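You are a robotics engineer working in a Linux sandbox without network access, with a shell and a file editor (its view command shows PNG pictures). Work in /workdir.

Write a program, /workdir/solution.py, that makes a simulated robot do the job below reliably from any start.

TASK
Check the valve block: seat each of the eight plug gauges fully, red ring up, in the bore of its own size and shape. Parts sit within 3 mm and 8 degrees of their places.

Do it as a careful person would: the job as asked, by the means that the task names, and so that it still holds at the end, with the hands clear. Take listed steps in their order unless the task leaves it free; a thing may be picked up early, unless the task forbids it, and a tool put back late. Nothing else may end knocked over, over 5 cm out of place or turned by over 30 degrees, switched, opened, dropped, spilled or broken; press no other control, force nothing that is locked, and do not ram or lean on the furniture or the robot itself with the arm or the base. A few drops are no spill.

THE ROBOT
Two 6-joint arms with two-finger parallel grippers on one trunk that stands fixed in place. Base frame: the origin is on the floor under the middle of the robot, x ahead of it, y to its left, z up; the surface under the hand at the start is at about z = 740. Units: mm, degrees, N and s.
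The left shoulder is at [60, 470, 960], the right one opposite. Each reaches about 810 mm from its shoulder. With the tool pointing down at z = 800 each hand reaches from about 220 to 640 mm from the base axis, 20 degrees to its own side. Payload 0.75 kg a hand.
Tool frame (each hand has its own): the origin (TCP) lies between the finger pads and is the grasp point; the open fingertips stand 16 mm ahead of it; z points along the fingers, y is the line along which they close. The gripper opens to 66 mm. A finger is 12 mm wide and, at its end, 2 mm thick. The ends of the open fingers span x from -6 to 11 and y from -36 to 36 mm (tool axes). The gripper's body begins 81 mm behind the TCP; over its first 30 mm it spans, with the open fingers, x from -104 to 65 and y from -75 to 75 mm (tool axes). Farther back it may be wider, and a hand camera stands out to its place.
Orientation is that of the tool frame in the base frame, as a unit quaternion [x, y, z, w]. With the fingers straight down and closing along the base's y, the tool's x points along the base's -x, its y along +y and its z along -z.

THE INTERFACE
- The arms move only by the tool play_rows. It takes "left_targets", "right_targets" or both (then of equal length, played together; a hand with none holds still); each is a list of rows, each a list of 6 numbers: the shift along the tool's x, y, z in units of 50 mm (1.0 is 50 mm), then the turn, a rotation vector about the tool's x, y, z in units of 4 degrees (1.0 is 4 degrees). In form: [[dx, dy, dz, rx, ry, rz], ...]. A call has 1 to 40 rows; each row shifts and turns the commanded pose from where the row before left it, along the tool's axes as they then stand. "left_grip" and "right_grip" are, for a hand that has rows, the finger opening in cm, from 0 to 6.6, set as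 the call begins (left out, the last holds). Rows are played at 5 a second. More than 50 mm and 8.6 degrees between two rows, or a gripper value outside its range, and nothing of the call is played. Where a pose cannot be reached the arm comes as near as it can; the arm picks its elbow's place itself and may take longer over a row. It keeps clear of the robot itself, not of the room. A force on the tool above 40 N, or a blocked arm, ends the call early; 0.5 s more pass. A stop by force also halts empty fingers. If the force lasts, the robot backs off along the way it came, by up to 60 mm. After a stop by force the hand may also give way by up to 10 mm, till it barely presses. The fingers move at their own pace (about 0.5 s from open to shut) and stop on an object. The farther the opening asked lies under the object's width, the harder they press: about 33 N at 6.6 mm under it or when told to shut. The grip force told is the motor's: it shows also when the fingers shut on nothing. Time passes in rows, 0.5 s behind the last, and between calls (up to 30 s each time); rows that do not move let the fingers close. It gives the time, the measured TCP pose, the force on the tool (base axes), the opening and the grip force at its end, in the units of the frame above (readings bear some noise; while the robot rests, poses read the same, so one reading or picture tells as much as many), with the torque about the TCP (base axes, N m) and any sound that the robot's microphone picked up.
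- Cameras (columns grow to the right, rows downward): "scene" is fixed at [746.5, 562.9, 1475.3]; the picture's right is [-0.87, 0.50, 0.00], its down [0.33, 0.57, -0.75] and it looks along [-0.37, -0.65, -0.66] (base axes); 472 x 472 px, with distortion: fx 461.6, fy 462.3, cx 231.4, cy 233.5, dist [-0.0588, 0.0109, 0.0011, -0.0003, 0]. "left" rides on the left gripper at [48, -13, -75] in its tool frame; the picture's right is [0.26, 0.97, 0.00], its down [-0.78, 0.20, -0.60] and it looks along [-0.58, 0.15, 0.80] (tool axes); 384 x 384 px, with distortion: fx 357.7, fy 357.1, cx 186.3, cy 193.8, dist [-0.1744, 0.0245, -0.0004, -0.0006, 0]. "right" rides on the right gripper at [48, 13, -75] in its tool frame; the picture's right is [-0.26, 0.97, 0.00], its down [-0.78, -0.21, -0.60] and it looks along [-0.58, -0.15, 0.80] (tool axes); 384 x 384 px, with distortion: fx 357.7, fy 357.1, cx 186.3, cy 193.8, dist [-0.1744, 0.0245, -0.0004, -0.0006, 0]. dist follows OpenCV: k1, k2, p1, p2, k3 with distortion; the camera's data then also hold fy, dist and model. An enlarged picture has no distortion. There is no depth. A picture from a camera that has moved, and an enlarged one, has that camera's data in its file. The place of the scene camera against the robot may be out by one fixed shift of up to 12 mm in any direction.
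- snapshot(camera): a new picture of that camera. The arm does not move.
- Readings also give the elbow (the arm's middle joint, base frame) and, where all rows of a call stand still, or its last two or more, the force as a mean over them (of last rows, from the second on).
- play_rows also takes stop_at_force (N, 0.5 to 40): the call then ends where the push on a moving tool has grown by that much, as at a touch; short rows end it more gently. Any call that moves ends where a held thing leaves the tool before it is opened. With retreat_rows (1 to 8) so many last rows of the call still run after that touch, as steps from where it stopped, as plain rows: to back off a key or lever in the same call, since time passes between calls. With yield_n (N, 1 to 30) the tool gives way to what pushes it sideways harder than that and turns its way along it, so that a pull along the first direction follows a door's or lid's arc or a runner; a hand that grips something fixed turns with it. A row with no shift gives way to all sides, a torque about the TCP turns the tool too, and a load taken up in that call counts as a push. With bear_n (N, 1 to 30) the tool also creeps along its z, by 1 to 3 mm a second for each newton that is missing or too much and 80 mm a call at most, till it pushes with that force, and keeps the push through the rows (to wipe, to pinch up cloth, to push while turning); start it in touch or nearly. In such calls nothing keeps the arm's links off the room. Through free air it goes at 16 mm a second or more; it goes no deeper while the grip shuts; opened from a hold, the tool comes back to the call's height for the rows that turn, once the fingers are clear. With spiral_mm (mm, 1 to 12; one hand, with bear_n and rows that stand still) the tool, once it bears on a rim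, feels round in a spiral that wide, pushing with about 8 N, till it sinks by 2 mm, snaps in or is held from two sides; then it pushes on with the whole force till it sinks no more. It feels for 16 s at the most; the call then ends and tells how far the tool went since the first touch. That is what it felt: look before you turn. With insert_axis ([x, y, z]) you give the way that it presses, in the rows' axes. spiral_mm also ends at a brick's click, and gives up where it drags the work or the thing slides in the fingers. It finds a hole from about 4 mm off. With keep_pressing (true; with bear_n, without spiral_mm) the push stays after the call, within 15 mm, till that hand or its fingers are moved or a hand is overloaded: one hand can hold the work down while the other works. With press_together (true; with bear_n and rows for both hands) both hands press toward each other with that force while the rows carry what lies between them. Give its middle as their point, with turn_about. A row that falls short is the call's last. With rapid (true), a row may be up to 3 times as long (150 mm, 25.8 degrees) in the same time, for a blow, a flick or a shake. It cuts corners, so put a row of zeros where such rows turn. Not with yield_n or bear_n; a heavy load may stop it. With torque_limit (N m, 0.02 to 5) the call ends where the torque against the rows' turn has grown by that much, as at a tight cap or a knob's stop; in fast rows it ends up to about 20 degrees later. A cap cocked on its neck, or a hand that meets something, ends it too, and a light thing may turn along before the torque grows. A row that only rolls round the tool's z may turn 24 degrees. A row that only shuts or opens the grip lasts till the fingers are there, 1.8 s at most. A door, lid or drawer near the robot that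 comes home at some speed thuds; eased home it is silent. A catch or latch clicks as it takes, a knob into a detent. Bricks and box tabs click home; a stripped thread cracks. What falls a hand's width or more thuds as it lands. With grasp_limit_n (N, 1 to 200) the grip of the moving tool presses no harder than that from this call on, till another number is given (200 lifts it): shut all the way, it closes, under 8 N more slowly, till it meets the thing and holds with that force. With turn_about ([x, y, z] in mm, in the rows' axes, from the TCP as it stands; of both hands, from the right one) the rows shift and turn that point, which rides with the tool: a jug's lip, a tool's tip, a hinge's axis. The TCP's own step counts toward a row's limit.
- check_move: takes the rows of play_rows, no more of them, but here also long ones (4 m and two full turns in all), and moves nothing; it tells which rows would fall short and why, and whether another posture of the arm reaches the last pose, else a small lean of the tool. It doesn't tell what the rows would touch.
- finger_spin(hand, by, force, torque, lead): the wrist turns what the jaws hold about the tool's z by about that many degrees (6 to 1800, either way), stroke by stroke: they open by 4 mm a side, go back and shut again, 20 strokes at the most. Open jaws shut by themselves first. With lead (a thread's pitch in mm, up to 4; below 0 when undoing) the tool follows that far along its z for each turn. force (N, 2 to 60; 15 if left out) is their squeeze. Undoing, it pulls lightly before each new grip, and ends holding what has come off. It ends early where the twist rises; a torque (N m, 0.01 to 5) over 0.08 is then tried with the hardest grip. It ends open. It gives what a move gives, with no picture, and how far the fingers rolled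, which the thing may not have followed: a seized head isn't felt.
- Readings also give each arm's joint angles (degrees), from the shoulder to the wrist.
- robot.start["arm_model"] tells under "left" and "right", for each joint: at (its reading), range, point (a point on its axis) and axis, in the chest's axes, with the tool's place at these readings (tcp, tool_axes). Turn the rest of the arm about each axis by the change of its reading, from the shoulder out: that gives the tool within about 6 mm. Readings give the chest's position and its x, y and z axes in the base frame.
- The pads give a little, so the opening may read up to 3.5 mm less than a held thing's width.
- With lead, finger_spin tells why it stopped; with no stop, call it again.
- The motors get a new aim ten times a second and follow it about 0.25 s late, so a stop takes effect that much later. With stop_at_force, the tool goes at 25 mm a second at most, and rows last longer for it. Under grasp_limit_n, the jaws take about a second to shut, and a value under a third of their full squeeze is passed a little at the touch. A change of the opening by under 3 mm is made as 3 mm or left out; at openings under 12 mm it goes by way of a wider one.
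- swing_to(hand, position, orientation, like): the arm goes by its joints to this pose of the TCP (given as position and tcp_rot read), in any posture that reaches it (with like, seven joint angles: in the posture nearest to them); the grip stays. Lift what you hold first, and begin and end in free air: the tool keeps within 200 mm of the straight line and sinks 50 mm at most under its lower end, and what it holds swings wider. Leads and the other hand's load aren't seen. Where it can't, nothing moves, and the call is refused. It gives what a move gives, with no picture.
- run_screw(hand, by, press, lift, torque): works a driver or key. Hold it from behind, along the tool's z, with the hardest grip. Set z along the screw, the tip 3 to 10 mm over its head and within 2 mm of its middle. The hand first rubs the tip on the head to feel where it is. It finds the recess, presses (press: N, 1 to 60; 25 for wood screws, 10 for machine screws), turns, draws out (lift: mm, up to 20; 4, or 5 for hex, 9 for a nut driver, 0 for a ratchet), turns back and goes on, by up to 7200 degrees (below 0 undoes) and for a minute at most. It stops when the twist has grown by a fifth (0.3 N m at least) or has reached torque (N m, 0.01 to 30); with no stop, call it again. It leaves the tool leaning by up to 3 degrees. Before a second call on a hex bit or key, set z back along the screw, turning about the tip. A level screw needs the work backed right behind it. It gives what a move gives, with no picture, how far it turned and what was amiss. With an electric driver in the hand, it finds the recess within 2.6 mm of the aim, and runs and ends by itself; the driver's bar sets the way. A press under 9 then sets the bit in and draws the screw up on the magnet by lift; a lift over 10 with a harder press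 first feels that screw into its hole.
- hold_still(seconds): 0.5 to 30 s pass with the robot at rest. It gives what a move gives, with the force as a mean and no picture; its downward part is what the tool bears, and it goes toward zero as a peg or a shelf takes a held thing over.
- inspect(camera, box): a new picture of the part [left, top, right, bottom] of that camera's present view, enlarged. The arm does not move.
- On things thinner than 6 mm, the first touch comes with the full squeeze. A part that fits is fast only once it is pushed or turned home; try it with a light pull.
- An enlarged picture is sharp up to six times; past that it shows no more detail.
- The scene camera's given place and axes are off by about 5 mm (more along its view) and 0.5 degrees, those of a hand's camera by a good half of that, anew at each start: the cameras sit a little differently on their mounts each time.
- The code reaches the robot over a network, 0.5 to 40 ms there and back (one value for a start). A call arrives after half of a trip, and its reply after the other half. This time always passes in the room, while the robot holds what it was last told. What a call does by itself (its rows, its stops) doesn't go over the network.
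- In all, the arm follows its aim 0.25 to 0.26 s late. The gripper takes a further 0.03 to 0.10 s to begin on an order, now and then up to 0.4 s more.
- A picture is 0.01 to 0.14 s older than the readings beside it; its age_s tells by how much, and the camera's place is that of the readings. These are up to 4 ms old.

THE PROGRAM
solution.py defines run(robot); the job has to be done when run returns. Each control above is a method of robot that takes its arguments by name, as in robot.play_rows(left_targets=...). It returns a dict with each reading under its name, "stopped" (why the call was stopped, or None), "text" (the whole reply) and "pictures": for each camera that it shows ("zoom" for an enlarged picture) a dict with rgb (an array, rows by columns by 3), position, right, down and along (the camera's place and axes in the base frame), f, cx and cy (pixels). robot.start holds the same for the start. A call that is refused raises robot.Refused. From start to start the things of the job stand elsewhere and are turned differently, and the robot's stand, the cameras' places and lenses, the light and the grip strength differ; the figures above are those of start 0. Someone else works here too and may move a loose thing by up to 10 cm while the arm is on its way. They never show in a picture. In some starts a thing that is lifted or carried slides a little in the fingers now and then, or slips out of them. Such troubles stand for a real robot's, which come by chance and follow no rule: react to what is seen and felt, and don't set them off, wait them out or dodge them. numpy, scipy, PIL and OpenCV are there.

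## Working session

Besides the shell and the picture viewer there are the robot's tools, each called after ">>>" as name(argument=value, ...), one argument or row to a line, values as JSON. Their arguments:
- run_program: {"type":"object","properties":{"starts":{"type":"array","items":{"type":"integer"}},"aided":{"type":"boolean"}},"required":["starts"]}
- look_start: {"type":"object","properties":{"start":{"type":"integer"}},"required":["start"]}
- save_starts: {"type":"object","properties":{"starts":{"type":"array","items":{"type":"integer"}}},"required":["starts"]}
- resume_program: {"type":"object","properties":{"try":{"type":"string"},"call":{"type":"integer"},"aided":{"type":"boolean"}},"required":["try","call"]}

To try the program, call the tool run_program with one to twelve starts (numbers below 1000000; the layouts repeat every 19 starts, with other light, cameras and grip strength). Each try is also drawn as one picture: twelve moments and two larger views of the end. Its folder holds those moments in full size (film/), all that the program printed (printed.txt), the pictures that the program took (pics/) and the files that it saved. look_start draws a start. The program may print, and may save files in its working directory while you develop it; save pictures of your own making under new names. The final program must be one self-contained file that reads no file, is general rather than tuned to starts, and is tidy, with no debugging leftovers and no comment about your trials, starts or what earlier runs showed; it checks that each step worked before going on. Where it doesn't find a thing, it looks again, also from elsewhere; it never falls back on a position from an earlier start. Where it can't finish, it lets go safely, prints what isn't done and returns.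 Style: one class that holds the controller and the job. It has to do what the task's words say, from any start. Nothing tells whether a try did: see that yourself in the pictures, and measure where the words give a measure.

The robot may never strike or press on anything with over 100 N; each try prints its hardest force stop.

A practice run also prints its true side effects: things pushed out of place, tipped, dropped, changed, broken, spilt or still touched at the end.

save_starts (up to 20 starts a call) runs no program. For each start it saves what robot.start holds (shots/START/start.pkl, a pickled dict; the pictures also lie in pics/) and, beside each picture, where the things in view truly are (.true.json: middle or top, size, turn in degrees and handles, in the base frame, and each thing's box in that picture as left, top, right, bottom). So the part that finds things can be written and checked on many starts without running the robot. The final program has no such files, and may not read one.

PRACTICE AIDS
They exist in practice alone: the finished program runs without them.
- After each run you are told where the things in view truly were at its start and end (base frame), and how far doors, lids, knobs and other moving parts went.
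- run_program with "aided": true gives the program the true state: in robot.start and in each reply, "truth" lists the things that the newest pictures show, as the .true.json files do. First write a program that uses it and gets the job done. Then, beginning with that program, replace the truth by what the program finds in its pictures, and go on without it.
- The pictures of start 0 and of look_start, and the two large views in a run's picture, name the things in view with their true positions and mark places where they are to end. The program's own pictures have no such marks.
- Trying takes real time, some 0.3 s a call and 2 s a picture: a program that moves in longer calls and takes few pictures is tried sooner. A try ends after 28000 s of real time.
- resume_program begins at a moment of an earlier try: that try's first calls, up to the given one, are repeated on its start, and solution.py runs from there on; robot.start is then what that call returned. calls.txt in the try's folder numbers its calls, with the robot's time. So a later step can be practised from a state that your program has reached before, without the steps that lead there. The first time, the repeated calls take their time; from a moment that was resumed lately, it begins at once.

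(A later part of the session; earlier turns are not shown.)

```bash
cd /workdir; cat src/e_ctl.py src/f_survey.py
```

```text
# ---------------------------------------------------------------- the job

class GaugeJob:
    """Keeps a map of the block and the gauges, and of each arm's errors against it, and seats gauge after gauge.

    A step that did not work raises RuntimeError; the table is then surveyed anew and the job goes on from there.
    """

    def __init__(self, robot):
        self.robot, self.reading = robot, robot.start
        self.arms = [new_arm(name, robot.start) for name in ("left", "right")]
        self.scene = lens_pose(robot.start["pictures"]["scene"])
        self.block, self.gauges, self.spots, self.clutter = None, [], [], []
        self.take_reading(robot.start)
        for arm in self.arms:
            arm.aim = arm.q
            arm.eye = inv(forward(arm, arm.q)) @ lens_pose(robot.start["pictures"][arm.name])

    # ------------------------------------------------------------ moving

    def take_reading(self, reply):
        """Keep each arm's joint angles, sharpened by the finer reading of its position."""
        self.reading = reply
        for arm in self.arms:
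            q = np.array(reply[arm.name + "_joint angles"])[JOINTS] * arm.signs
            place = forward(arm, q)[:3, 3]
            levers = np.array([forward(arm, q + 0.01 * step)[:3, 3] - place for step in np.eye(6)]).T / 0.01
            miss = np.array(reply[arm.name + "_position"]) - place
            arm.q = q + levers.T @ np.linalg.solve(levers @ levers.T + np.eye(3), miss)
            arm.gap = reply[arm.name + "_finger_gap"]

    def tool(self, arm):
        return true_pose(arm, arm.q, arm.errors)

    def play(self, arm, path, gap=None, trust=None):
        """Lead the arm through joint readings, each motor's aim ahead by its joint's stiction.

        Where a joint has run freely, its reading at the end shows where its aim stands; trust is the weight given to that.
        """
        begin, lead, aims = arm.q, arm.aim - arm.q, [arm.aim]
        for last, q in zip([begin, *path], path):
            limit = stiction(arm, q)
            lead = np.clip(np.clip(lead, -limit, limit) + 5 * (q - last), -limit, limit)
            aims.append(q + lead)
        commands, rows = [forward(arm, aim - droop(arm, aim)) for aim in aims], []
        for a, b in zip(commands, commands[1:]):
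            way = log(inv(a) @ b)
            count = int(max(np.linalg.norm(way[:3]) / 45, np.linalg.norm(way[3:]) / 8)) + 1
            poses = [exp(way * part / count) for part in range(count + 1)]
            rows += [(log(inv(c) @ d) / [50, 50, 50, 4, 4, 4]).tolist() for c, d in zip(poses, poses[1:])]
        rows.append([0.0] * 6)
        grip = {} if gap is None else {arm.name + "_grip": gap / 10}
        for first in range(0, len(rows), 40):
            self.take_reading(self.robot.play_rows(**{arm.name + "_targets": rows[first:first + 40]}, **grip))
            if self.reading["stopped"]:
                arm.aim = arm.q
                raise RuntimeError(f"the {arm.name} arm was stopped: {self.reading['stopped']}")
        arm.aim = aims[-1] + (arm.q - path[-1]) * (np.abs(arm.q - begin) > 0.4 if trust is None else trust)
        if arm.held and arm.gap < 15:
            raise RuntimeError("the gauge has left the fingers")

    def glide(self, arm, pose, step=20, trust=None):
        """Go to a pose in a straight line."""
        start, path = self.tool(arm), [arm.q]
        way = log(inv(start) @ pose)
        steps = int(max(np.linalg.norm(way[:3]) / step, np.linalg.norm(way[3:]) / 4)) + 1
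        for part in np.arange(1, steps + 1) / steps:
            path.append(joints_for(arm, start @ exp(way * part), path[-1][3]))
        self.play(arm, path[1:], trust=trust)

    def stroke(self, arm, pose):
        """Lift a little and come down on a pose with every joint's friction taken up from one side, which repeats closely."""
        top, middle, goal = (joints_for(arm, shift(0, 0, height) @ pose, arm.q[3]) for height in (11, 5.5, 0))
        behind = top - np.where(goal - top > -0.03, 1, -1) * [0.25, 0.3, 0.35, 0.4, 0.4, 0.5]
        self.play(arm, [top, behind, behind, top, top, middle, goal], trust=0.85)

    def push(self, arm, depth):
        """Go straight down from where the tool is, into what may stop it."""
        self.glide(arm, shift(0, 0, -depth) @ self.tool(arm), 4, trust=0)

    def set_gap(self, arm, gap):
        self.play(arm, [arm.q] * 5, gap, trust=0)

    def lacking(self, arm, poses):
        """How much higher the tool has to be for the hand and its load to pass over everything."""
        points = np.vstack([*hand_points(arm.gap), *([apply(arm.grip, box(8, 8, 0, LENGTH))] if arm.held else [])])
        return CLEAR - (poses[..., 2, :3] @ points.T).min(-1) - poses[..., 2, 3]

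    def above(self, arm, pose):
        return shift(0, 0, max(0, self.lacking(arm, pose))) @ pose

    def rise(self, arm):
        if self.lacking(arm, self.tool(arm)) > 8:
            self.glide(arm, self.above(arm, self.tool(arm)), 12)

    def travel(self, arm, pose, gap=None):
        """Go by the joints, over everything on the table, to above a pose."""
        self.rise(arm)
        pose = self.above(arm, pose)
        goal, way = joints_for(arm, pose), np.linalg.norm(pose[:3, 3] - self.tool(arm)[:3, 3])
        path = np.linspace(arm.q, goal, int(max(way / 28, np.abs(goal - arm.q).max() / 5)) + 2)[1:]
        for q in path[:-1]:
            passing = true_pose(arm, q, arm.errors)
            q[1] -= np.degrees(max(0, self.lacking(arm, passing)) / np.linalg.norm(passing[:2, 3] - arm.shoulder[:2]))
        self.play(arm, path, gap)
        arm.parked = False

    def park(self, arm):
        """Take the hand to its own side, clear of the other arm and of the scene camera's view."""
        if not arm.parked:
            azimuth = -22 * arm.side
            self.travel(arm, frame(pointing(azimuth, 0), arm.shoulder + rz(azimuth) @ [260, 0, 50]))
            arm.parked = True

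    # ------------------------------------------------------------ looking

    def picture(self, arm, points=None):
        """An undistorted picture from a hand, or with no arm of the scene: whole, or enlarged round points before the camera."""
        camera = arm.name if arm else "scene"
        lens = self.robot.start["pictures"][camera]
        size = len(lens["rgb"])
        corner, side = np.zeros(2), size
        if points is not None:
            flat = points[:, :2] / np.maximum(points[:, 2:], 10)
            square = np.minimum((flat ** 2).sum(1, keepdims=True), 1.0)
            flat = flat * (1 + lens["dist"][0] * square + lens["dist"][1] * square ** 2)
            pixels = np.clip(flat * lens["f"] + [lens["cx"], lens["cy"]], 0, size)
            side = int(np.clip(np.ptp(pixels, axis=0).max(), size / 6, size))
            corner = np.clip((pixels.min(0) + pixels.max(0) - side) / 2, 0, size - side)
        left, top = (int(value) for value in corner)
        return prepare(self.robot.inspect(camera=camera, box=[left, top, left + side, top + side])["pictures"]["zoom"])

    def camera(self, arm):
        return self.tool(arm) @ arm.eye if arm else self.scene

    def bodies(self, arm, without=None):
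        """The known things that can hide others from a camera, posed before it."""
        world = inv(self.camera(arm))
        poses = [(gauge, gauge.pose) for gauge in self.gauges if gauge.pose is not None]
        poses += [(holder.held, self.tool(holder) @ holder.grip) for holder in self.arms if holder.held]
        found = [(body, world @ pose) for gauge, pose in poses if gauge is not without for body in GAUGE[gauge.kind]]
        return found + ([(body, inv(arm.eye)) for body in finger_solids(arm.gap)] if arm else [])

    def learn(self, arm, thing, result):
        """Share what a fit shows between the arm's errors, which drift as it moves, and the thing's own pose."""
        moved = np.linalg.norm(arm.q - arm.looked_from) if arm.looked_from is not None else 0
        doubt = np.diag(np.r_[[0.02 + 0.004 * moved] * 6, [0.15 + 0.01 * moved] * 3, thing.doubt]) ** 2
        doubt[:9, :9] += arm.doubt
        back = inv(thing.pose) @ self.tool(arm)
        levers = [log(back @ inv(true_pose(arm, arm.q, arm.errors + 0.01 * step)) @ thing.pose) / 0.01 for step in np.eye(9)]
        change = np.c_[np.transpose(levers), np.eye(6)]
        noise = 2 * np.linalg.inv(result.information + 1e-4 * np.eye(6)) + np.diag([0.05, 0.05, 0.1, 0.2, 0.2, 0.1]) ** 2
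        gain = doubt @ change.T @ np.linalg.inv(change @ doubt @ change.T + noise)
        errors, pose, step = arm.errors, thing.pose, np.zeros(15)
        for _ in range(3):
            step = gain @ (log(inv(thing.pose) @ self.camera(arm) @ result.pose) + change @ step)
            arm.errors, thing.pose = errors + step[:9], pose @ exp(step[9:])
        arm.doubt, arm.looked_from = (doubt - gain @ change @ doubt)[:9, :9], arm.q

    def viewpoint(self, arm, points, weights, near, without=None):
        """A pose clear above everything, close to the given one, from which the hand's camera sees most of the points."""
        azimuth, radial = heading(near[:3, 1]) - 90, heading(near[:3, 3] - arm.shoulder)
        levelled = [frame(axes, near[:3, 3]) for axes in (near[:3, :3], pointing(azimuth, 25), pointing(azimuth, 5),
                                                          pointing(radial, 25), pointing(radial, 5))]
        poses = np.array([shift(*(rz(heading(pose[:3, 1]) - 90) @ [-back, side, self.lacking(arm, pose) + up])) @ pose
                          for pose in levelled for back in range(-50, 226, 25) for side in range(-60, 61, 30) for up in (0, 50)])
        cost = strain(arm, poses)[0] / 20 + np.linalg.norm(poses[:, :3, 3] - near[:3, 3], axis=1) / 1000
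        cost += np.arccos(np.clip(((poses[:, :3, :3] * near[:3, :3]).sum((1, 2)) - 1) / 2, -1, 1)) / 2
        cameras = poses @ arm.eye
        rays = points - cameras[:, None, :3, 3]
        seen = rays @ cameras[:, :3, :3]
        shown = (np.abs(seen[..., :2]) < 0.5 * seen[..., 2:]).all(2)
        riding = [(body, inv(arm.eye)) for body in finger_solids(arm.gap if arm.held else OPEN_GAP)]
        riding += [(body, inv(arm.eye) @ arm.grip) for body in GAUGE[arm.held.kind]] if arm.held else []
        shown[shown] = np.isinf(first_hit(riding, seen[shown] / seen[shown][:, 2:])[0])
        sight = points[:, None] + rays[:, :, None] / rays[:, :, None, 2:] * np.linspace(8, 64, 8)[:, None]
        shown[shown] = room(sight[shown], self.posts(without)[3:]) > 0
        return poses[(shown @ weights / weights.sum() - cost).argmax()]

    def measure_grip(self, arm, views=None):
        """Find how the gauge sits in the fingers."""
        pose, others = inv(arm.eye) @ arm.grip, self.bodies(arm, arm.held)
        views = views or [self.picture(arm, apply(pose, box(16, 16, 0, LENGTH)))]
        shape = GAUGE[arm.held.kind]
        result = fit(views, shape, pose, others, [3, 3, 3, 3, 3, 5], (2.5, 1.5, 0.9, 0.6, 0.5))
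        if result.share < 0.62:
            views = [self.picture(arm), *views]
            pivot = shift(TIP_X, 0, 9)
            for tilt in (0, -12, 12, -25, 25):
                start = match_colours(views[0], inv(arm.eye) @ pivot @ frame(ry(tilt)) @ inv(pivot) @ arm.grip, others, 15)
                start = fit(views, GAUGE[None], start, others, [8, 8, 8, 10, 10, 0.01], (4, 3, 2, 1.2)).pose
                result = max(result, fit(views, shape, start, others, [3, 3, 3, 3, 3, 10], (2, 1, 0.6, 0.5)), key=lambda r: r.share)
        if result.coloured < 0.35:
            raise RuntimeError("the gauge doesn't show between the fingers")
        arm.grip = arm.eye @ result.pose

    def filled(self):
        return [gauge.kind for gauge in self.gauges if gauge.seated]

    def place_block(self, pose, doubt):
        """Note a new pose of the block, and carry the seated gauges along."""
        for gauge in self.gauges:
            if gauge.seated:
                gauge.pose = pose @ inv(self.block.pose) @ gauge.pose
        self.block = Record(pose=pose, doubt=doubt)

    def look_at_block(self, arm, bore=None):
        """Set the arm's errors by the block, and measure the grip in the same pictures; a bore gets a closer look."""
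        wide, pose = self.picture(arm), inv(self.camera(arm)) @ self.block.pose
        seen = visible_edges(*solid_edges(BLOCK, pose), pose, self.bodies(arm), 2).seen
        views, flat = [wide], seen[:, :2] / seen[:, 2:]
        for corner in rectangle(-0.57, 0.57, -0.57, 0.57):
            if (np.abs(flat / corner - 0.5) < 0.5).all(1).sum() > 12:
                views.append(self.picture(arm, np.array([[*corner, 1], [0, 0, 1]]) * 100))
        if bore is not None:
            views.append(self.picture(arm, apply(pose @ bore, box(16, 16, 0, 15))))
        if arm.held:
            self.measure_grip(arm, views + [self.picture(arm, apply(inv(arm.eye) @ arm.grip, box(14, 14, 0, LENGTH)))])
        others = self.bodies(arm)
        result = fit(views, BLOCK, pose, others, [2, 2, 2, 0.6, 0.6, 0.6], (3, 2, 1.2, 0.7, 0.5, 0.4))
        if bore is None and (result.share < 0.65 or not arm.located):
            start = match_block(wide, pose, 40, (-6, -3, 0, 3, 6), (-14, 0, 14), self.filled())
            start = fit([wide], BLOCK, start, others, [20, 20, 20, 4, 4, 4], (5, 4, 3, 2)).pose
            again = fit(views, BLOCK, start, others, [3, 3, 3, 1, 1, 1], (3, 2, 1.2, 0.7, 0.5, 0.4))
            result = max(result, again, key=lambda r: r.share)
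        if bore is not None and result.count < 40:
            return
        moved = np.linalg.norm((inv(pose) @ result.pose)[:2, 3])
        if result.share < 0.45 or (arm.located and moved > 15):
            raise RuntimeError("the block isn't where it was")
        block = Record(pose=self.block.pose, doubt=self.block.doubt)
        self.learn(arm, block, result)
        self.place_block(block.pose, [0.2, 0.2, 0, 0, 0, 0.05])
        arm.located = True

    def view_block(self, arm, near, kind=None):
        """Go where the block shows well, most of all the bore of this kind, and look at it."""
        parts = [(part.points[part.points[:, 2] == 0][::4], 3.0 if name == kind else 1.0)
                 for part, name in zip(BLOCK, ["outline", *BORES]) if name not in self.filled()]
        points = apply(self.block.pose, np.vstack([points for points, _ in parts]))
        weights = np.concatenate([np.full(len(points), weight) for points, weight in parts])
        self.travel(arm, self.viewpoint(arm, points, weights, near))
        self.look_at_block(arm)

    def locate(self, arm):
        """Before an arm's first work, find its fingers before its camera, and the arm against the block."""
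        middle = apply(self.block.pose, [0, 0, 0])
        near = frame(pointing(heading(middle - arm.shoulder), 5), middle)
        points = apply(self.block.pose, box(60, 105, 0, 0))
        self.travel(arm, self.viewpoint(arm, points, np.ones(8), near), 66)
        result = find_fingers(self.picture(arm), inv(arm.eye), arm.gap)
        if result.share > 0.3:
            arm.eye = inv(result.pose)
        self.look_at_block(arm)

    def rate_kinds(self, gauge, view, pose, others, weight):
        """Add what a view says about a standing gauge's kind and turn; gives the fit for each likely kind."""
        ends, fits = likely_ends(view, pose, others), {}
        likely = {*sorted(ends, key=lambda kind: -ends[kind][0])[:3], gauge.kind} - {None}
        for kind in likely:
            period, turn = BORES[kind][0], ends[kind][1]
            start = pose @ frame(rz(wrap(turn, period) if period else 0))
            fits[kind] = fit([view], GAUGE[kind], start, others, [3, 3, 3, 1, 1, 10], (1.5, 1, 0.6, 0.5))
        worst = min(result.share for result in fits.values())
        for index, kind in enumerate(BORES):
            gauge.votes[index] += weight * (ends[kind][0] + 2 * (fits[kind].share if kind in fits else worst))
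            gauge.turns[kind] = heading((inv(pose) @ fits[kind].pose)[:3, 0]) if kind in fits else ends[kind][1]
        gauge.turns = {kind: heading(gauge.pose[:3, 0]) + turn for kind, turn in gauge.turns.items()}
        return fits

    def name_gauges(self):
        """Share out the kinds that are still wanted among the standing gauges, and turn each as its kind shows it."""
        standing = [gauge for gauge in self.gauges if not gauge.seated and gauge.pose is not None and gauge.turns]
        taken = [gauge.kind for gauge in self.gauges if gauge.seated or gauge.pose is None]
        wanted = [index for index, kind in enumerate(BORES) if kind not in taken]
        votes = np.array([gauge.votes[wanted] for gauge in standing]).reshape(len(standing), len(wanted))
        names = dict(zip(*linear_sum_assignment(votes, maximize=True)))
        for index, gauge in enumerate(standing):
            kind = list(BORES)[wanted[names[index]]] if index in names else None
            if kind and kind != gauge.kind:
                gauge.pose = frame(rz(gauge.turns[kind]), gauge.pose[:3, 3])
            gauge.kind = kind

    def look_at_gauge(self, arm, gauge, reach, naming=False):
        """Find a loose gauge with the hand's camera, within reach of where the map has it."""
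        pose, others = inv(self.camera(arm)) @ gauge.pose, self.bodies(arm, gauge)
        seen = apply(pose, box(9, 9, 30, 71))
        if not naming and (np.abs(seen[:, :2]) < 0.55 * seen[:, 2:]).all(1).sum() < 4:
            return
        view = self.picture(arm, apply(pose, box(12 + reach, 12 + reach, 0, LENGTH)))
        turn = 1.5 if upright(gauge.pose) else 8
        start = match_colours(view, pose, others, reach)
        result = fit([view], GAUGE[None], start, others, [reach, reach, reach, turn, turn, 0.01], (3, 3, 2, 1, 0.6))
        if result.coloured < 0.45:
            raise RuntimeError("a gauge isn't where it was")
        if naming and upright(gauge.pose):
            kind, fits = gauge.kind, self.rate_kinds(gauge, view, result.pose, others, 4)
            self.name_gauges()
            if gauge.kind == kind and kind:
                gauge.pose, result = frame(rz(gauge.turns[kind]), gauge.pose[:3, 3]), fits[kind]
            else:
                return
        elif gauge.kind:
            result = fit([view], GAUGE[gauge.kind], result.pose, others, [3, 3, 3, turn, turn, 5], (1.5, 1, 0.6, 0.5))
        self.learn(arm, gauge, result)

    # ------------------------------------------------------------ surveying

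    def find_block(self, arm, wide):
        """Search a whole picture for the block, and measure it in an enlarged one; tells whether it is there."""
        camera, filled = self.camera(arm), self.filled()
        starts = [inv(camera) @ self.block.pose] if self.block else []
        for start in starts + [None]:
            if start is None:
                start = match_block(wide, inv(camera) @ shift(*WORK_MIDDLE, BLOCK_TOP), 300, range(0, 360, 4), [0], filled)
            view = self.picture(arm, apply(start, box(58, 104, -26, 0)))
            pose = match_block(view, start, 9, [*range(-4, 5, 2), *range(176, 185, 2)], [0], filled)
            hiding = [(body, pose @ bore_pose(kind) @ shift(0, 0, -BORE_DEPTH)) for kind in filled for body in GAUGE[kind]]
            hiding += [(body, inv(arm.eye)) for body in finger_solids(arm.gap)] if arm else []
            result = fit([view], BLOCK, pose, hiding, [10, 10, 10, 1, 1, 3], (4, 3, 2, 1.2, 0.8))
            if result.share > 0.4:
                break
        else:
            return False
        found = camera @ result.pose
        if not self.block and not arm:
            self.scene = shift(0, 0, BLOCK_TOP - found[2, 3]) @ self.scene
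        found = frame(rz(heading(found[:3, 0])), [*found[:2, 3], BLOCK_TOP])
        change = log(inv(self.block.pose) @ found) if self.block else np.full(6, np.inf)
        if np.linalg.norm(change[:3]) > 7 or abs(change[5]) > 3:
            self.place_block(found, [5, 5, 0, 0, 0, 2] if self.block else [0.2, 0.2, 0, 0, 0, 0.05])
        return True

    def find_gauges(self, arm, wide):
        """Take a closer look at each patch of green that no known gauge accounts for."""
        camera, tried = self.camera(arm), []
        while len(self.gauges) < len(BORES) and len(tried) < 12:
            places = [place for place in green_patches(wide, camera, stray_colours(wide, camera, self.bodies(arm), 3))
                      if all(np.linalg.norm(place - other) > 15 for other in tried)]
            if not places:
                break
            view, others = self.picture(arm, apply(inv(camera), places[0] + box(40, 40, -25, 45))), self.bodies(arm)
            score, pose = guess_gauge(view, camera, stray_colours(view, camera, others, 1), (0, 25, 45, 70, 90))
            if score < 0.5 or not self.add_gauge(arm, pose):
                tried.append(places[0])
        if not arm:
            self.clutter = green_patches(wide, camera, stray_colours(wide, camera, self.bodies(arm), 9))

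    def add_gauge(self, arm, pose):
        """Measure what looks like a gauge at about this pose, and enter it in the map if it is one."""
        camera, others = self.camera(arm), self.bodies(arm)
        view = self.picture(arm, apply(inv(camera) @ pose, box(25, 25, -8, LENGTH + 8)))
        turn = 2 if upright(pose) else 15
        result = fit([view], GAUGE[None], inv(camera) @ pose, others, [20, 20, 20, turn, turn, 0.01], (5, 4, 3, 2, 1, 0.7))
        if result.coloured < 0.45:
            return False
        pose = camera @ result.pose
        gauge = Record(kind=None, pose=pose, doubt=[10, 10, 10, 8, 8, 0], seated=False, misses=0, votes=np.zeros(len(BORES)),
                       turns={}, shunned=np.zeros((2, len(LEANS), len(TURNS))))
        if upright(pose):
            middle = project(view, apply(result.pose, [[0, 0, 50]]))
            foot = on_level(view, camera, middle, TABLE + 50)[0] - 50 * UP
            gauge.pose, gauge.doubt = frame(rz(heading(pose[:3, 0])), foot), [5, 5, 0, 0, 0, 20]
            self.rate_kinds(gauge, view, result.pose, others, 1)
        self.gauges.append(gauge)
        return True

    def survey(self):
        """Map the block and the loose gauges with the scene camera, and with the hands' cameras where that misses any."""
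        for arm in self.arms:
            self.park(arm)
        self.gauges = [gauge for gauge in self.gauges if gauge.seated or gauge.pose is None]
        wide = self.picture(None)
        found = self.find_block(None, wide)
        if found:
            self.spots = bare_spots(wide, self.scene, self.block.pose)
            self.find_gauges(None, wide)
        for arm, azimuth in ((arm, azimuth * arm.side) for arm in self.arms for azimuth in (60, 35, 10)):
            if (found and len(self.gauges) == len(BORES)) or any(other.held for other in self.arms):
                break
            self.park(self.arms[arm.side < 0])
            self.travel(arm, frame(pointing(azimuth, 0), arm.shoulder + rz(azimuth) @ [330, 0, 100]))
            wide = self.picture(arm)
            found = found or self.find_block(arm, wide)
            self.find_gauges(arm, wide)
        if not found:
            raise RuntimeError("the block doesn't show")
        self.name_gauges()

    def check_scene(self):
        """Make sure that no gauge shows anywhere else than the map has it."""
        wide = self.picture(None)
        for place in green_patches(wide, self.scene, stray_colours(wide, self.scene, self.bodies(None), 11)):
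            if all(np.linalg.norm(place - other) > 20 for other in self.clutter):
                raise RuntimeError("something on the table has moved")
```

```bash
cd /workdir; cat src/g_plan.py src/h_job.py; cat tmp/mk.sh tmp/tail.py tmp/sum.py tmp/show.py
```

```text
    # ------------------------------------------------------------ planning

    def seat_pose(self, kind):
        return self.block.pose @ bore_pose(kind) @ shift(0, 0, -BORE_DEPTH)

    def posts(self, without):
        """The block and the other gauges as posts to keep clear of; a loose gauge gets a wider berth."""
        posts = [(*apply(self.block.pose, [0, y, RADIUS - 56]), 56) for y in (-52, 0, 52)]
        for gauge in self.gauges:
            if gauge is not without and gauge.pose is not None:
                for height in (70,) if upright(gauge.pose) else (12, 41, 70):
                    posts.append((*(apply(gauge.pose, height * UP) + 12 * UP), RADIUS + (0 if gauge.seated else 5)))
        return posts

    def pick_costs(self, arm, gauge, pose, hands):
        steep = excess(np.abs(leaning(hands)), 20, 20) + np.where((leaning(hands) < -5) & upright(pose), np.inf, 0)
        return effort(arm, pose @ hands, OPEN_GAP, self.posts(gauge)) + steep

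    def seat_costs(self, arm, gauge, hands, posts):
        """For each grasp, the cost of seating the gauge with it, and the gauge's turn in its bore."""
        seat, lean = self.seat_pose(gauge.kind), leaning(hands)
        cost = effort(arm, seat @ hands, RELEASE_GAP, posts, apply(seat, BORE_DEPTH * UP))
        cost += excess(lean, 20, 6) + excess(-lean, 3, 6) + np.where(np.abs(lean) > 40, np.inf, 0)
        return best_turn(cost, BORES[gauge.kind][0])

    def stand_costs(self, arm, gauge, hands):
        """For each grasp, the cost of standing the gauge on a bare spot and seating it from there, and its pose there."""
        posts = self.posts(gauge)
        best, poses = np.full(hands.shape[:2], np.inf), np.zeros(hands.shape)
        seating = [self.seat_costs(other, gauge, HIGH_GRASPS, posts)[0] if gauge.kind else 0 for other in self.arms]
        for spot in self.spots:
            if room(spot[None, None], posts[3:])[0] < 30:
                continue
            picks = [self.pick_costs(other, gauge, shift(*spot), HIGH_GRASPS) for other in self.arms]
            again = [min((np.roll(pick, -step, 1) + seat).min() for pick, seat in zip(picks, seating)) for step in range(72)]
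            cost, turns = best_turn(effort(arm, shift(*spot) @ hands, OPEN_GAP, posts), 0, np.minimum(again, 40))
            better = cost < best
            best[better], poses[better] = cost[better], shift(*spot) @ turns[better]
        return best + DETOUR, poses

    def choose(self):
        """The next gauge, with the arm and the grasp for it; a bore that will be hard to get at later comes first."""
        choices = []
        for gauge in (gauge for gauge in self.gauges if not gauge.seated):
            hands = HIGH_GRASPS if upright(gauge.pose) else MIDDLE_GRASPS
            picks = np.array([self.pick_costs(arm, gauge, gauge.pose, hands) for arm in self.arms]) + gauge.shunned
            cost, urgency = picks + np.inf, 0
            if gauge.kind:
                crowded = [(*apply(self.seat_pose(kind), LENGTH * UP), RADIUS) for kind in BORES if kind != gauge.kind]
                now, later = (np.array([self.seat_costs(arm, gauge, hands, posts)[0] for arm in self.arms])
                              for posts in (self.posts(gauge), crowded))
                cost = picks + now
                urgency = min((picks + later).min(), later.min() + DETOUR) - min(cost.min(), now.min() + DETOUR)
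            if cost.min() > DETOUR + 2:
                cost = np.minimum(cost, picks + [self.stand_costs(arm, gauge, hands)[0] for arm in self.arms])
            if np.isfinite(cost.min()):
                side, lean, turn = index = np.unravel_index(cost.argmin(), cost.shape)
                alone = effort(self.arms[side], gauge.pose @ hands[lean, turn][None], OPEN_GAP, [])[0]
                hemmed = effort(self.arms[side], gauge.pose @ hands[lean, turn][None], OPEN_GAP, self.posts(gauge))[0] - alone
                choices.append((0.05 * cost.min() + hemmed - urgency, self.arms[side], gauge, hands[lean, turn], index))
        return min(choices, key=lambda choice: choice[0])[1:] if choices else None

    # ------------------------------------------------------------ handling

    def pick(self, arm, gauge, hand, index):
        """Take a gauge with the tool at this pose in the gauge's frame, unless a closer look calls for another plan."""
        self.park(self.arms[arm.side < 0])
        if not arm.located:
            self.locate(arm)
        kind, planned = gauge.kind, gauge.pose
        points = apply(planned, box(22, 22, 20, LENGTH))
        self.travel(arm, self.viewpoint(arm, points, np.ones(8), planned @ hand, gauge), OPEN_GAP)
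        self.look_at_gauge(arm, gauge, 18, naming=True)
        change = log(inv(planned) @ gauge.pose)
        if gauge.kind != kind or np.linalg.norm(change[:3]) > 15 or np.linalg.norm(change[3:]) > 12:
            return
        self.travel(arm, gauge.pose @ hand)
        self.check_scene()
        gauge.shunned[index[0], max(0, index[1] - 1):index[1] + 2] += 1
        self.glide(arm, shift(0, 0, 42) @ gauge.pose @ hand)
        self.look_at_gauge(arm, gauge, 8)
        self.glide(arm, gauge.pose @ hand, 8)
        self.look_at_gauge(arm, gauge, 5)
        for strokes in range(4):
            miss = np.linalg.norm((self.tool(arm) - gauge.pose @ hand)[:3, 3] * [1, 1, 0.6])
            if miss < 1.8 + 0.5 * strokes:
                break
            self.stroke(arm, gauge.pose @ hand)
        else:
            raise RuntimeError("the hand doesn't get to the gauge")
        self.set_gap(arm, 0)
        if not 19 < arm.gap < 25:
            self.set_gap(arm, OPEN_GAP)
            raise RuntimeError("the fingers didn't close on the handle")
        if upright(gauge.pose):
            self.spots.append(gauge.pose[:3, 3])
        arm.held, arm.grip, gauge.pose, gauge.misses = gauge, inv(self.tool(arm)) @ gauge.pose, None, 0
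        self.rise(arm)

    def let_go(self, arm, gap):
        gauge, arm.held = arm.held, None
        gauge.pose = self.tool(arm) @ arm.grip
        self.set_gap(arm, gap)
        return gauge

    def deliver(self, arm):
        """Seat the held gauge if this grip is fit for that, else stand it on the table for a better one."""
        gauge = arm.held
        self.park(self.arms[arm.side < 0])
        self.rise(arm)
        self.measure_grip(arm)
        hands, cost = spun([inv(arm.grip)]), np.inf
        if gauge.kind and gauge.misses < 2:
            cost, turn = (values[0, 0] for values in self.seat_costs(arm, gauge, hands, self.posts(gauge)))
        if cost > DETOUR:
            detour, pose = (values[0, 0] for values in self.stand_costs(arm, gauge, hands))
            if detour < cost:
                return self.stand(arm, pose)
        if np.isinf(cost):
            raise RuntimeError("there is no place for the held gauge")
        self.seat(arm, turn)

    def stand(self, arm, pose):
        """Feel for the table with the gauge's tip, then set the gauge down squarely at that height."""
        def hand(height):
            return shift(0, 0, height) @ pose @ inv(arm.grip)

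        def tip():
            return log(inv(pose) @ self.tool(arm) @ arm.grip)

        self.travel(arm, hand(0))
        self.check_scene()
        self.glide(arm, hand(25))
        self.measure_grip(arm)
        self.stroke(arm, hand(7))
        for depth in (-4, -9, -14):
            self.glide(arm, hand(depth), 3, trust=0)
            if tip()[2] > depth + 2.5:
                break
        else:
            raise RuntimeError("the gauge's tip finds no table")
        self.measure_grip(arm)
        table = tip()[2]
        for _ in range(4):
            self.stroke(arm, hand(table + 2.5))
            self.measure_grip(arm)
            self.push(arm, tip()[2] - table + 1)
            self.measure_grip(arm)
            if np.linalg.norm(tip()[3:5]) < 1.5 and tip()[2] < table + 1.2:
                break
        gauge = self.let_go(arm, OPEN_GAP + 4)
        gauge.pose, gauge.doubt = frame(rz(heading(gauge.pose[:3, 0])), [*gauge.pose[:2, 3], TABLE]), [5, 5, 0, 0, 0, 20]
        self.look_at_gauge(arm, gauge, 5)
        self.rise(arm)
        if not gauge.kind:
            self.survey()

    def seat(self, arm, turn):
        """Put the held gauge into its bore, lifting and aiming again while its tip meets the top, and let go once it is in."""
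        gauge = arm.held
        bore = bore_pose(gauge.kind) @ turn

        def hand(height, x=0, y=0):
            return self.block.pose @ bore @ shift(x, y, height) @ inv(arm.grip)

        def tip():
            return log(inv(self.block.pose @ bore) @ self.tool(arm) @ arm.grip)

        self.view_block(arm, hand(0), gauge.kind)
        self.travel(arm, hand(0))
        self.measure_grip(arm)
        self.glide(arm, hand(24))
        self.stroke(arm, hand(7))
        for x, y in [(0, 0)] * 2 + list(polygon(4, 0.8)):
            self.look_at_block(arm, bore)
            for strokes in range(4):
                self.stroke(arm, hand(2.5, x, y))
                if np.hypot(*(tip()[:2] - [x, y])) < 0.7 and tip()[2] < 4.5:
                    break
            self.push(arm, tip()[2] + 5)
            self.measure_grip(arm)
            if tip()[2] < -2.5:
                self.glide(arm, hand(-BORE_DEPTH - 1, x, y), 3, trust=0)
                self.measure_grip(arm)
                if tip()[2] < -11:
                    break
            self.glide(arm, shift(0, 0, 7 - tip()[2]) @ self.tool(arm), 5, trust=0)
        else:
            gauge.misses += 1
            self.rise(arm)
            return
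        self.let_go(arm, RELEASE_GAP)
        gauge.pose, gauge.seated = self.seat_pose(gauge.kind) @ turn, True
        self.rise(arm)

    def run(self):
        mapped = False
        for _ in range(60):
            try:
                holder = next((arm for arm in self.arms if arm.held), None)
                if holder and holder.gap < 15:
                    self.gauges.remove(self.let_go(holder, OPEN_GAP))
                elif not mapped:
                    self.survey()
                    mapped = True
                elif holder:
                    self.deliver(holder)
                elif len(self.filled()) == len(BORES):
                    break
                else:
                    choice = self.choose()
                    if not choice:
                        break
                    self.pick(*choice)
            except (RuntimeError, self.robot.Refused) as setback:
                print("Looking again:", setback)
                mapped = False
        for arm in self.arms:
            self.park(arm)
        missing = [kind for kind in BORES if kind not in self.filled()]
        print("Not seated: " + ", ".join(missing) if missing else "All eight gauges are seated.")


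def run(robot):
    GaugeJob(robot).run()
#!/bin/bash
cd /workdir/src; cat a_geom.py b_model.py c_vision.py d_arm.py d_plan.py e_ctl.py f_survey.py g_plan.py h_job.py > ../solution.py
if [ "$1" != final ]; then cat ../tmp/tail.py >> ../solution.py; fi
if [ -n "$2" ]; then cat ../tmp/$2 >> ../solution.py; fi
cd ..; python3 -c "import ast;ast.parse(open('solution.py').read())"; wc -l solution.py


# ===== DEV =====
import pickle, sys, time, traceback
np.set_printoptions(precision=1,suppress=True,linewidth=220)
LOG=[]; J=[None]; OFF={'square':45,'triangle':-30,'hexagon':30,'half round':90}; NP=[0,0]; OUT=[]
def say(*a): OUT.append(' '.join(str(x) for x in a))
_fit=fit
def fit(views,shape,pose,others,spread,reaches):
    r=_fit(views,shape,pose,others,spread,reaches); who=sys._getframe(1).f_code.co_name
    name='block' if shape is BLOCK else next((str(k) for k in GAUGE if GAUGE[k] is shape),'fingers')
    if reaches[-1]<1.3 and name!='fingers':
        e=visible_edges(*solid_edges(shape,r.pose),r.pose,others+[(b,r.pose) for b in shape],1.25)
        res=np.full(len(e.points),np.nan)
        if len(e.points):
            for v in sorted(views,key=lambda v:v.f):
                o,w=find_edges(v,e,.5); res[w]=o[w]
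        for v in views:
            if not hasattr(v,'jpg'): v.jpg=dict(jpg=cv2.imencode('.jpg',v.rgb.astype(np.uint8),[1,93])[1].tobytes(),f=v.f,cx=v.centre[0],cy=v.centre[1])
        LOG.append((who,name,[v.jpg for v in views],pose,r.pose,e.points.astype(np.float32),res.astype(np.float32),r.share,r.coloured,[(a.name,a.gap,a.eye,a.grip if a.held else None,a.q,a.errors) for a in J[0].arms]))
    if reaches[-1]<1.3: say('    #%d'%(len(LOG)-1),who,name,'n%d s%.2f c%.2f'%(r.count,r.share,r.coloured),log(inv(pose)@r.pose))
    return r
class Spy:
    def __init__(s,robot): s.r=robot; s.start=robot.start; s.Refused=robot.Refused; s.truth={}; s.see(robot.start)
    def see(s,reply):
        for t in reply.get('truth',[]) or []:
            if 'plug' in t['name'] or 'valve' in t['name']: s.truth[t['name'].replace(' plug gauge','')]=t
        return reply
    def inspect(s,**k): NP[0]+=1; return s.see(s.r.inspect(**k))
    def __getattr__(s,n):
        def f(**k): NP[1]+=1; return getattr(s.r,n)(**k)
        return f
def wrapm(name,before=None,after=None):
    m=getattr(GaugeJob,name)
    def w(s,*a,**k):
        if before: before(s,*a,**k)
        try: r=m(s,*a,**k)
        except RuntimeError as e:
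            if not hasattr(e,'told'): e.told=1; say('!!',name,e)
            raise
        if after: after(s,r,*a,**k)
        return r
    setattr(GaugeJob,name,w)
def gl(s):
    T=s.robot.truth; d=np.array(T['valve block']['centre'][:2])-s.block.pose[:2,3] if T and s.block else 0
    for g in s.gauges:
        if g.seated or g.pose is None: continue
        c=apply(g.pose,[0,0,41]); x=''
        if T:
            k,t=min(((k,t) for k,t in T.items() if k in BORES),key=lambda kt:np.linalg.norm(np.array(kt[1]['centre'])-c-[*d,0]))
            x='truth %s %s yaw %.0f tilt %s'%('ok' if k==g.kind else 'WRONG '+k,c+[*d,0]-t['centre'],wrap(heading(g.pose[:3,0])-t['yaw']-OFF.get(k,0),BORES[k][0] or 1e-9),t['tilt'])
        v=np.sort(g.votes); say('  G',g.kind,c,'tilt %.0f'%between(g.pose[:3,2],UP),'margin %.2f'%(v[-1]-v[-2]),x)
TARGET=[None]
def pl(s,r,arm,path,gap=None,trust=None):
    x=''
    if arm.held and TARGET[0]:
        t=log(inv(TARGET[0]())@s.tool(arm)@arm.grip)
        if t[2]<30 and np.hypot(*t[:2])<20: x='tip %s'%t
    e=log(inv(true_pose(arm,path[-1],arm.errors))@s.tool(arm)); big=np.linalg.norm(e[:3])>5 or np.linalg.norm(e[3:])>2
    if x or big or gap==0: say('    play',NP[0]+NP[1],len(path),{None:'free',0:'push',.85:'stroke'}[trust],x,'OFF %s q %s'%(e,arm.q) if big else '','gap %s'%arm.gap if gap==0 else '')
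def tt(s): return 't=%.0f c=%d'%(s.reading['t'],NP[0]+NP[1])
wrapm('play',after=pl)
wrapm('survey',lambda s:say('SURVEY',tt(s)),lambda s,r:(say('  block',s.block.pose[:3,3],'%.1f'%heading(s.block.pose[:3,0]),'spots',len(s.spots),'clutter',s.clutter),gl(s)))
wrapm('pick',lambda s,arm,g,hand,ix:(TARGET.__setitem__(0,None),say('PICK',g.kind,arm.name,'lean',LEANS[ix[1]],'az %.0f'%wrap(heading((g.pose@hand)[:3,1])-90-heading(g.pose[:3,3]-arm.shoulder)),g.pose[:3,3],tt(s))))
wrapm('seat',lambda s,arm,turn:(TARGET.__setitem__(0,lambda k=arm.held.kind:s.block.pose@bore_pose(k)@turn),say('SEAT',arm.held.kind,tt(s))),lambda s,r,arm,turn:say('  ->','HELD STILL' if arm.held else 'released'))
wrapm('stand',lambda s,arm,pose:(TARGET.__setitem__(0,lambda:pose),say('STAND',arm.held.kind,pose[:3,3],tt(s))))
for n in('look_at_block','look_at_gauge','check_scene','deliver','measure_grip'): wrapm(n)
def run(robot):
    j=J[0]=GaugeJob(Spy(robot)); t0=time.process_time()
    try: j.run()
    except Exception: say(traceback.format_exc()); print(traceback.format_exc()[-700:])
    finally:
        say('END',tt(j),'pictures',NP[0],'cpu %.0f'%(time.process_time()-t0)); print(OUT[-1]); open('trace.txt','w').write('\n'.join(OUT)+'\n'); pickle.dump(LOG,open('log.pkl','wb'))
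import sys,glob,re
for f in sorted(glob.glob(f'/workdir/runs/{sys.argv[1]}*/trace.txt')):
    out=[];L=open(f).read().split('\n'); i=0
    for i,l in enumerate(L):
        if l.startswith('PICK'): w=re.match(r'PICK (.*) (left|right) lean (\S+)',l); out.append('| %s%s%s'%(w[1][:3],w[2][0].upper(),w[3]))
        elif l.startswith('SEAT') or l.startswith('STAND'):
            k=i+1
            while k<len(L) and L[k].startswith(' '): k+=1
            B=L[i:k]; out.append('%s%d/%d%s'%('s' if l[1]=='E' else 'T',sum('stroke' in b for b in B),sum('look_at_block' in b for b in B)-1 if l[1]=='E' else 0,'X' if any('HELD STILL' in b for b in B) else ''))
        elif l.startswith('!!') or l.startswith('END') or 'WRONG' in l or l.startswith('Trace'): out.append('['+l[:110]+']')
        elif l.startswith('SURVEY'): out.append('SV')
    print(f.split('/')[-2],' '.join(out))
from dev import *
def lg(run): return pickle.load(open(glob.glob(f'/workdir/runs/{run}*/log.pkl')[0],'rb'))
def vw(j): return prepare(dict(rgb=cv2.imdecode(np.frombuffer(j['jpg'],np.uint8),1),f=j['f'],cx=j['cx'],cy=j['cy']))
def ov(e,k=0,s=2):
    v=vw(e[2][k]); v.rgb=255*(v.rgb/255)**.8; im=overlay(v,[Record(pose=e[4],edges=Record(points=e[5]),res=e[6])],s)
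    return cv2.putText(im,'%s %s %.2f'%(e[0],e[1],e[7]),(5,25),0,.9,(255,255,0),2)
if __name__=='__main__':
    ims=[]
    for a in sys.argv[1:]:
        if '_' in a: L=lg(a); continue
        i,k=(a+':0').split(':')[:2]; ims.append(ov(L[int(i)],int(k)))
    save('z.png',mont(ims,3 if len(ims)>4 else 2,500 if len(ims)>4 else 640))
```

```bash
cd /workdir; tmp/mk.sh final; python3 tmp/sum.py 023; grep -v "^    " runs/023_start5/trace.txt | head -80
```

```text
1251 solution.py
023_start15 SV | squL20 s4/3 | medL20 s16/6 | hexL30 s8/4 | flaL20 s3/1 | triL10 s5/2 | larL15 s3/1 | smaL25 s3/2 | halR25 T2/0 | halL5 s2/2 [END t=411 c=414 pictures 224 cpu 30]
023_start5 SV | halR20 [!! play the right arm was stopped: stopped in row 6 (right hand): the held thing left the tool; the commanded ] SV | halR10 s2/1 | flaR20 s2/1 | triR20 s6/3 | medR0 s5/1 | smaR15 s5/1 | hexR0 s5/1 | squL37 [!! look_at_block the block isn't where it was] SV | squL37 [!! look_at_block the block isn't where it was] SV | squL37 T2/0 | squR0 s8/2 | larL58 T2/0 | larR0 s5/1 [END t=510 c=450 pictures 247 cpu 48]
023_start7 SV | triR45 T2/0 | triR25 s13/4 | halR20 s3/2 | medR20 | medR20 | medR20 s2/1 | flaR15 s2/1 | hexR0 [!! play the right arm was stopped: stopped in row 5 (right hand): the held thing left the tool; the commanded ] SV | hexR0 s6/3 | larL25 T2/0 | larR20 s2/1 | squL10 T2/0 | squR10 s2/2 | smaR65 T2/0 | smaR20 s5/2 [END t=539 c=474 pictures 245 cpu 50]
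SURVEY t=0 c=0
  block [ 459.2 -160.4  766. ] 0.2 spots 12 clutter []
  G small round [321.9 -98.5 781. ] tilt 0 margin 0.84 truth ok [-0.3 -0.1  0. ] yaw -0 tilt 0
  G flat [ 639.6 -268.6  781. ] tilt 0 margin 0.57 truth ok [ 0.5 -0.2  0. ] yaw -0 tilt 0
  G hexagon [ 483.3 -375.8  781. ] tilt 0 margin 0.39 truth ok [ 0.1 -0.4  0. ] yaw -0 tilt 0
  G half round [ 568.1 -170.4  781. ] tilt 0 margin 0.60 truth ok [-0.1  0.   0. ] yaw 0 tilt 0
  G large round [667.5  11.8 781. ] tilt 0 margin 0.88 truth ok [-0.7  0.2  0. ] yaw 0 tilt 0
  G medium round [ 291.2 -139.6  781. ] tilt 0 margin 0.48 truth ok [-0.  -0.2  0. ] yaw -0 tilt 0
  G triangle [329.8  69.1 781. ] tilt 0 margin 0.84 truth ok [-0.3  0.5  0. ] yaw 0 tilt 0
  G square [580.4  82.8 781. ] tilt 0 margin 0.65 truth ok [-0.8  0.2  0. ] yaw 0 tilt 0
PICK half round right lean 20 az 64 [ 568.1 -170.4  740. ] t=7 c=20
!! play the right arm was stopped: stopped in row 6 (right hand): the held thing left the tool; the commanded pose is now the measured one
SURVEY t=33 c=36
  block [ 459.2 -160.4  766. ] 0.2 spots 12 clutter []
  G small round [321.9 -98.5 781. ] tilt 0 margin 0.86 truth ok [-0.3 -0.1  0. ] yaw -0 tilt 0
  G flat [ 639.6 -268.5  781. ] tilt 0 margin 0.55 truth ok [ 0.5 -0.1  0. ] yaw -0 tilt 0
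  G hexagon [ 483.3 -375.8  781. ] tilt 0 margin 0.37 truth ok [ 0.1 -0.5  0. ] yaw 0 tilt 0
  G half round [ 566.1 -171.6  781. ] tilt 0 margin 0.68 truth ok [-0.1 -0.2  0. ] yaw 1 tilt 0
  G large round [667.5  11.8 781. ] tilt 0 margin 0.92 truth ok [-0.7  0.2  0. ] yaw -0 tilt 0
  G medium round [ 291.2 -139.6  781. ] tilt 0 margin 0.46 truth ok [-0.  -0.3  0. ] yaw 0 tilt 0
  G triangle [329.8  69.1 781. ] tilt 0 margin 0.80 truth ok [-0.3  0.5  0. ] yaw 0 tilt 0
  G square [580.5  82.8 781. ] tilt 0 margin 0.66 truth ok [-0.7  0.2  0. ] yaw 0 tilt 0
PICK half round right lean 10 az 39 [ 566.1 -171.6  740. ] t=37 c=55
SEAT half round t=56 c=66
  -> released
PICK flat right lean 20 az 2 [ 639.6 -268.5  740. ] t=79 c=87
SEAT flat t=97 c=98
  -> released
PICK triangle right lean 20 az -29 [329.8  69.1 740. ] t=115 c=119
SEAT triangle t=134 c=132
  -> released
PICK medium round right lean 0 az -1 [ 291.2 -139.6  740. ] t=167 c=173
SEAT medium round t=181 c=184
  -> released
PICK small round right lean 15 az 0 [321.9 -98.5 740. ] t=207 c=208
SEAT small round t=225 c=220
  -> released
PICK hexagon right lean 0 az -18 [ 483.3 -375.8  740. ] t=248 c=244
SEAT hexagon t=261 c=255
  -> released
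PICK square left lean 37 az -1 [580.5  82.8 740. ] t=286 c=278
!! look_at_block the block isn't where it was
SURVEY t=298 c=284
  block [ 459.1 -160.4  766. ] 0.2 spots 12 clutter []
  G large round [667.5  11.8 781. ] tilt 0 margin 0.85 truth ok [-0.6  0.2  0. ] yaw -0 tilt 0
  G square [580.4  82.8 781. ] tilt 0 margin 0.66 truth ok [-0.7  0.2  0. ] yaw 0 tilt 0
PICK square left lean 37 az -1 [580.4  82.8 740. ] t=304 c=291
!! look_at_block the block isn't where it was
SURVEY t=312 c=298
  block [ 459.1 -160.4  766. ] 0.2 spots 12 clutter []
  G large round [667.5  11.8 781. ] tilt 0 margin 0.86 truth ok [-0.6  0.2  0. ] yaw 0 tilt 0
  G square [580.4  82.8 781. ] tilt 0 margin 0.66 truth ok [-0.6  0.2  0. ] yaw 0 tilt 0
PICK square left lean 37 az -1 [580.4  82.8 740. ] t=318 c=305
STAND square [309.1 -58.4 740. ] t=342 c=324
PICK square right lean 0 az -129 [307.8 -54.6 740. ] t=358 c=338
SEAT square t=380 c=350
  -> released
PICK large round left lean 58 az -1 [667.5  11.8 740. ] t=413 c=386
STAND large round [306.1  -1.4 740. ] t=436 c=399
PICK large round right lean 0 az 152 [306.6  -1.3 740. ] t=454 c=413
SEAT large round t=477 c=426
  -> released
END t=510 c=450 pictures 247 cpu 48
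```

>>> run_program(
  starts=[1],
)

```text
start 1: the program ran to its end; ended at 714 s after 722 calls; force stops 0; side effects: none; picture: runs/024_start1/film.png
truly, at the start (base frame, mm): square plug gauge middle [324.0, 149.0, 781.0], turned 176.0 degrees; small round plug gauge middle [363.0, -57.0, 781.0], turned -34.0 degrees; triangle plug gauge middle [522.0, 135.0, 781.0], turned -133.0 degrees; large round plug gauge middle [308.0, -77.0, 781.0], turned 4.0 degrees; medium round plug gauge middle [325.0, -230.0, 781.0], turned -98.0 degrees; flat plug gauge middle [632.0, -201.0, 781.0], turned -19.0 degrees; hexagon plug gauge middle [588.0, -128.0, 781.0], turned -162.0 degrees; half round plug gauge middle [323.0, -134.0, 781.0], turned 18.0 degrees; valve block middle [448.0, -112.0, 753.0], turned -90.0 degrees; gauge holder middle [458.0, -267.0, 748.0], turned -90.0 degrees; gauge holder middle [458.0, 43.0, 748.0], turned -90.0 degrees; brown mailer right inner wall middle [390.0, 270.0, 741.0], turned to 0.0 degrees (shut 90.0, open 0.0); brown mailer right wall top middle [390.0, 297.0, 741.0], turned to 0.0 degrees (shut 90.0, open 0.0); brown mailer right front ear middle [314.0, 330.0, 741.0], turned to -0.0 degrees (shut 90.0, open 0.0); brown mailer right outer wall middle [390.0, 325.0, 741.0], turned to -0.0 degrees (shut 90.0, open 0.0); gauge block case middle [553.0, 228.0, 752.0], turned -4.0 degrees
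truly, at the end (base frame, mm): square plug gauge middle [471.0, -181.0, 789.0], turned 120.0 degrees; small round plug gauge middle [425.0, -135.0, 789.0], turned -44.0 degrees; triangle plug gauge middle [471.0, -43.0, 789.0], turned -170.0 degrees; large round plug gauge middle [425.0, -43.0, 789.0], turned 3.0 degrees; medium round plug gauge middle [471.0, -135.0, 789.0], turned -109.0 degrees; flat plug gauge middle [425.0, -89.0, 789.0], turned -35.0 degrees; hexagon plug gauge middle [425.0, -181.0, 789.0], turned -130.0 degrees; half round plug gauge middle [471.0, -89.0, 789.0], turned 55.0 degrees; brown mailer front wall middle [313.0, 438.0, 741.0], turned to 0.0 degrees (shut 90.0, open 0.0); brown mailer middle [390.0, 438.0, 741.0], turned -90.0 degrees; brown mailer back wall middle [467.0, 438.0, 741.0], turned to -0.0 degrees (shut 90.0, open 0.0); brown mailer right front ear middle [314.0, 330.0, 741.0], turned to -0.0 degrees (shut 90.0, open 0.0); brown mailer right outer wall middle [390.0, 325.0, 741.0], turned to -0.0 degrees (shut 90.0, open 0.0); brown mailer lid middle [542.0, 438.0, 741.0], turned to -0.0 degrees (shut 90.0, open 0.0); brown mailer right wall top middle [390.0, 297.0, 741.0], turned to 0.0 degrees (shut 90.0, open 0.0); brown mailer right back ear middle [466.0, 330.0, 741.0], turned to 0.0 degrees (shut 90.0, open 0.0)
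truly, parts that move: brown mailer right inner wall turns from 90 (shut) to 0 (open) degrees: 0 at the start, 0 to 0 on the way, 0 at the end; brown mailer right wall top turns from 90 (shut) to 0 (open) degrees: 0 at the start, 0 to 0 on the way, 0 at the end; brown mailer right front ear turns from 90 (shut) to 0 (open) degrees: -0 at the start, -0 to -0 on the way, -0 at the end; brown mailer right outer wall turns from 90 (shut) to 0 (open) degrees: -0 at the start, -0 to -0 on the way, -0 at the end; brown mailer front wall turns from 90 (shut) to 0 (open) degrees: 0 at the start, 0 to 0 on the way, 0 at the end; brown mailer back wall turns from 90 (shut) to 0 (open) degrees: -0 at the start, -0 to -0 on the way, -0 at the end; brown mailer lid turns from 90 (shut) to 0 (open) degrees: -0 at the start, -0 to -0 on the way, -0 at the end; brown mailer right back ear turns from 90 (shut) to 0 (open) degrees: 0 at the start, 0 to 0 on the way, 0 at the end
Looking again: the right arm was stopped: stopped in row 5 (right hand): the held thing left the tool; the commanded pose is now the measured one
Looking again: the right arm was stopped: stopped in row 5 (right hand): the held thing left the tool; the commanded pose is now the measured one
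Looking again: the right arm was stopped: stopped in row 8 (right hand): the held thing left the tool; the commanded pose is now the measured one
Looking again: a gauge isn't where it was
All eight gauges are seated.
```

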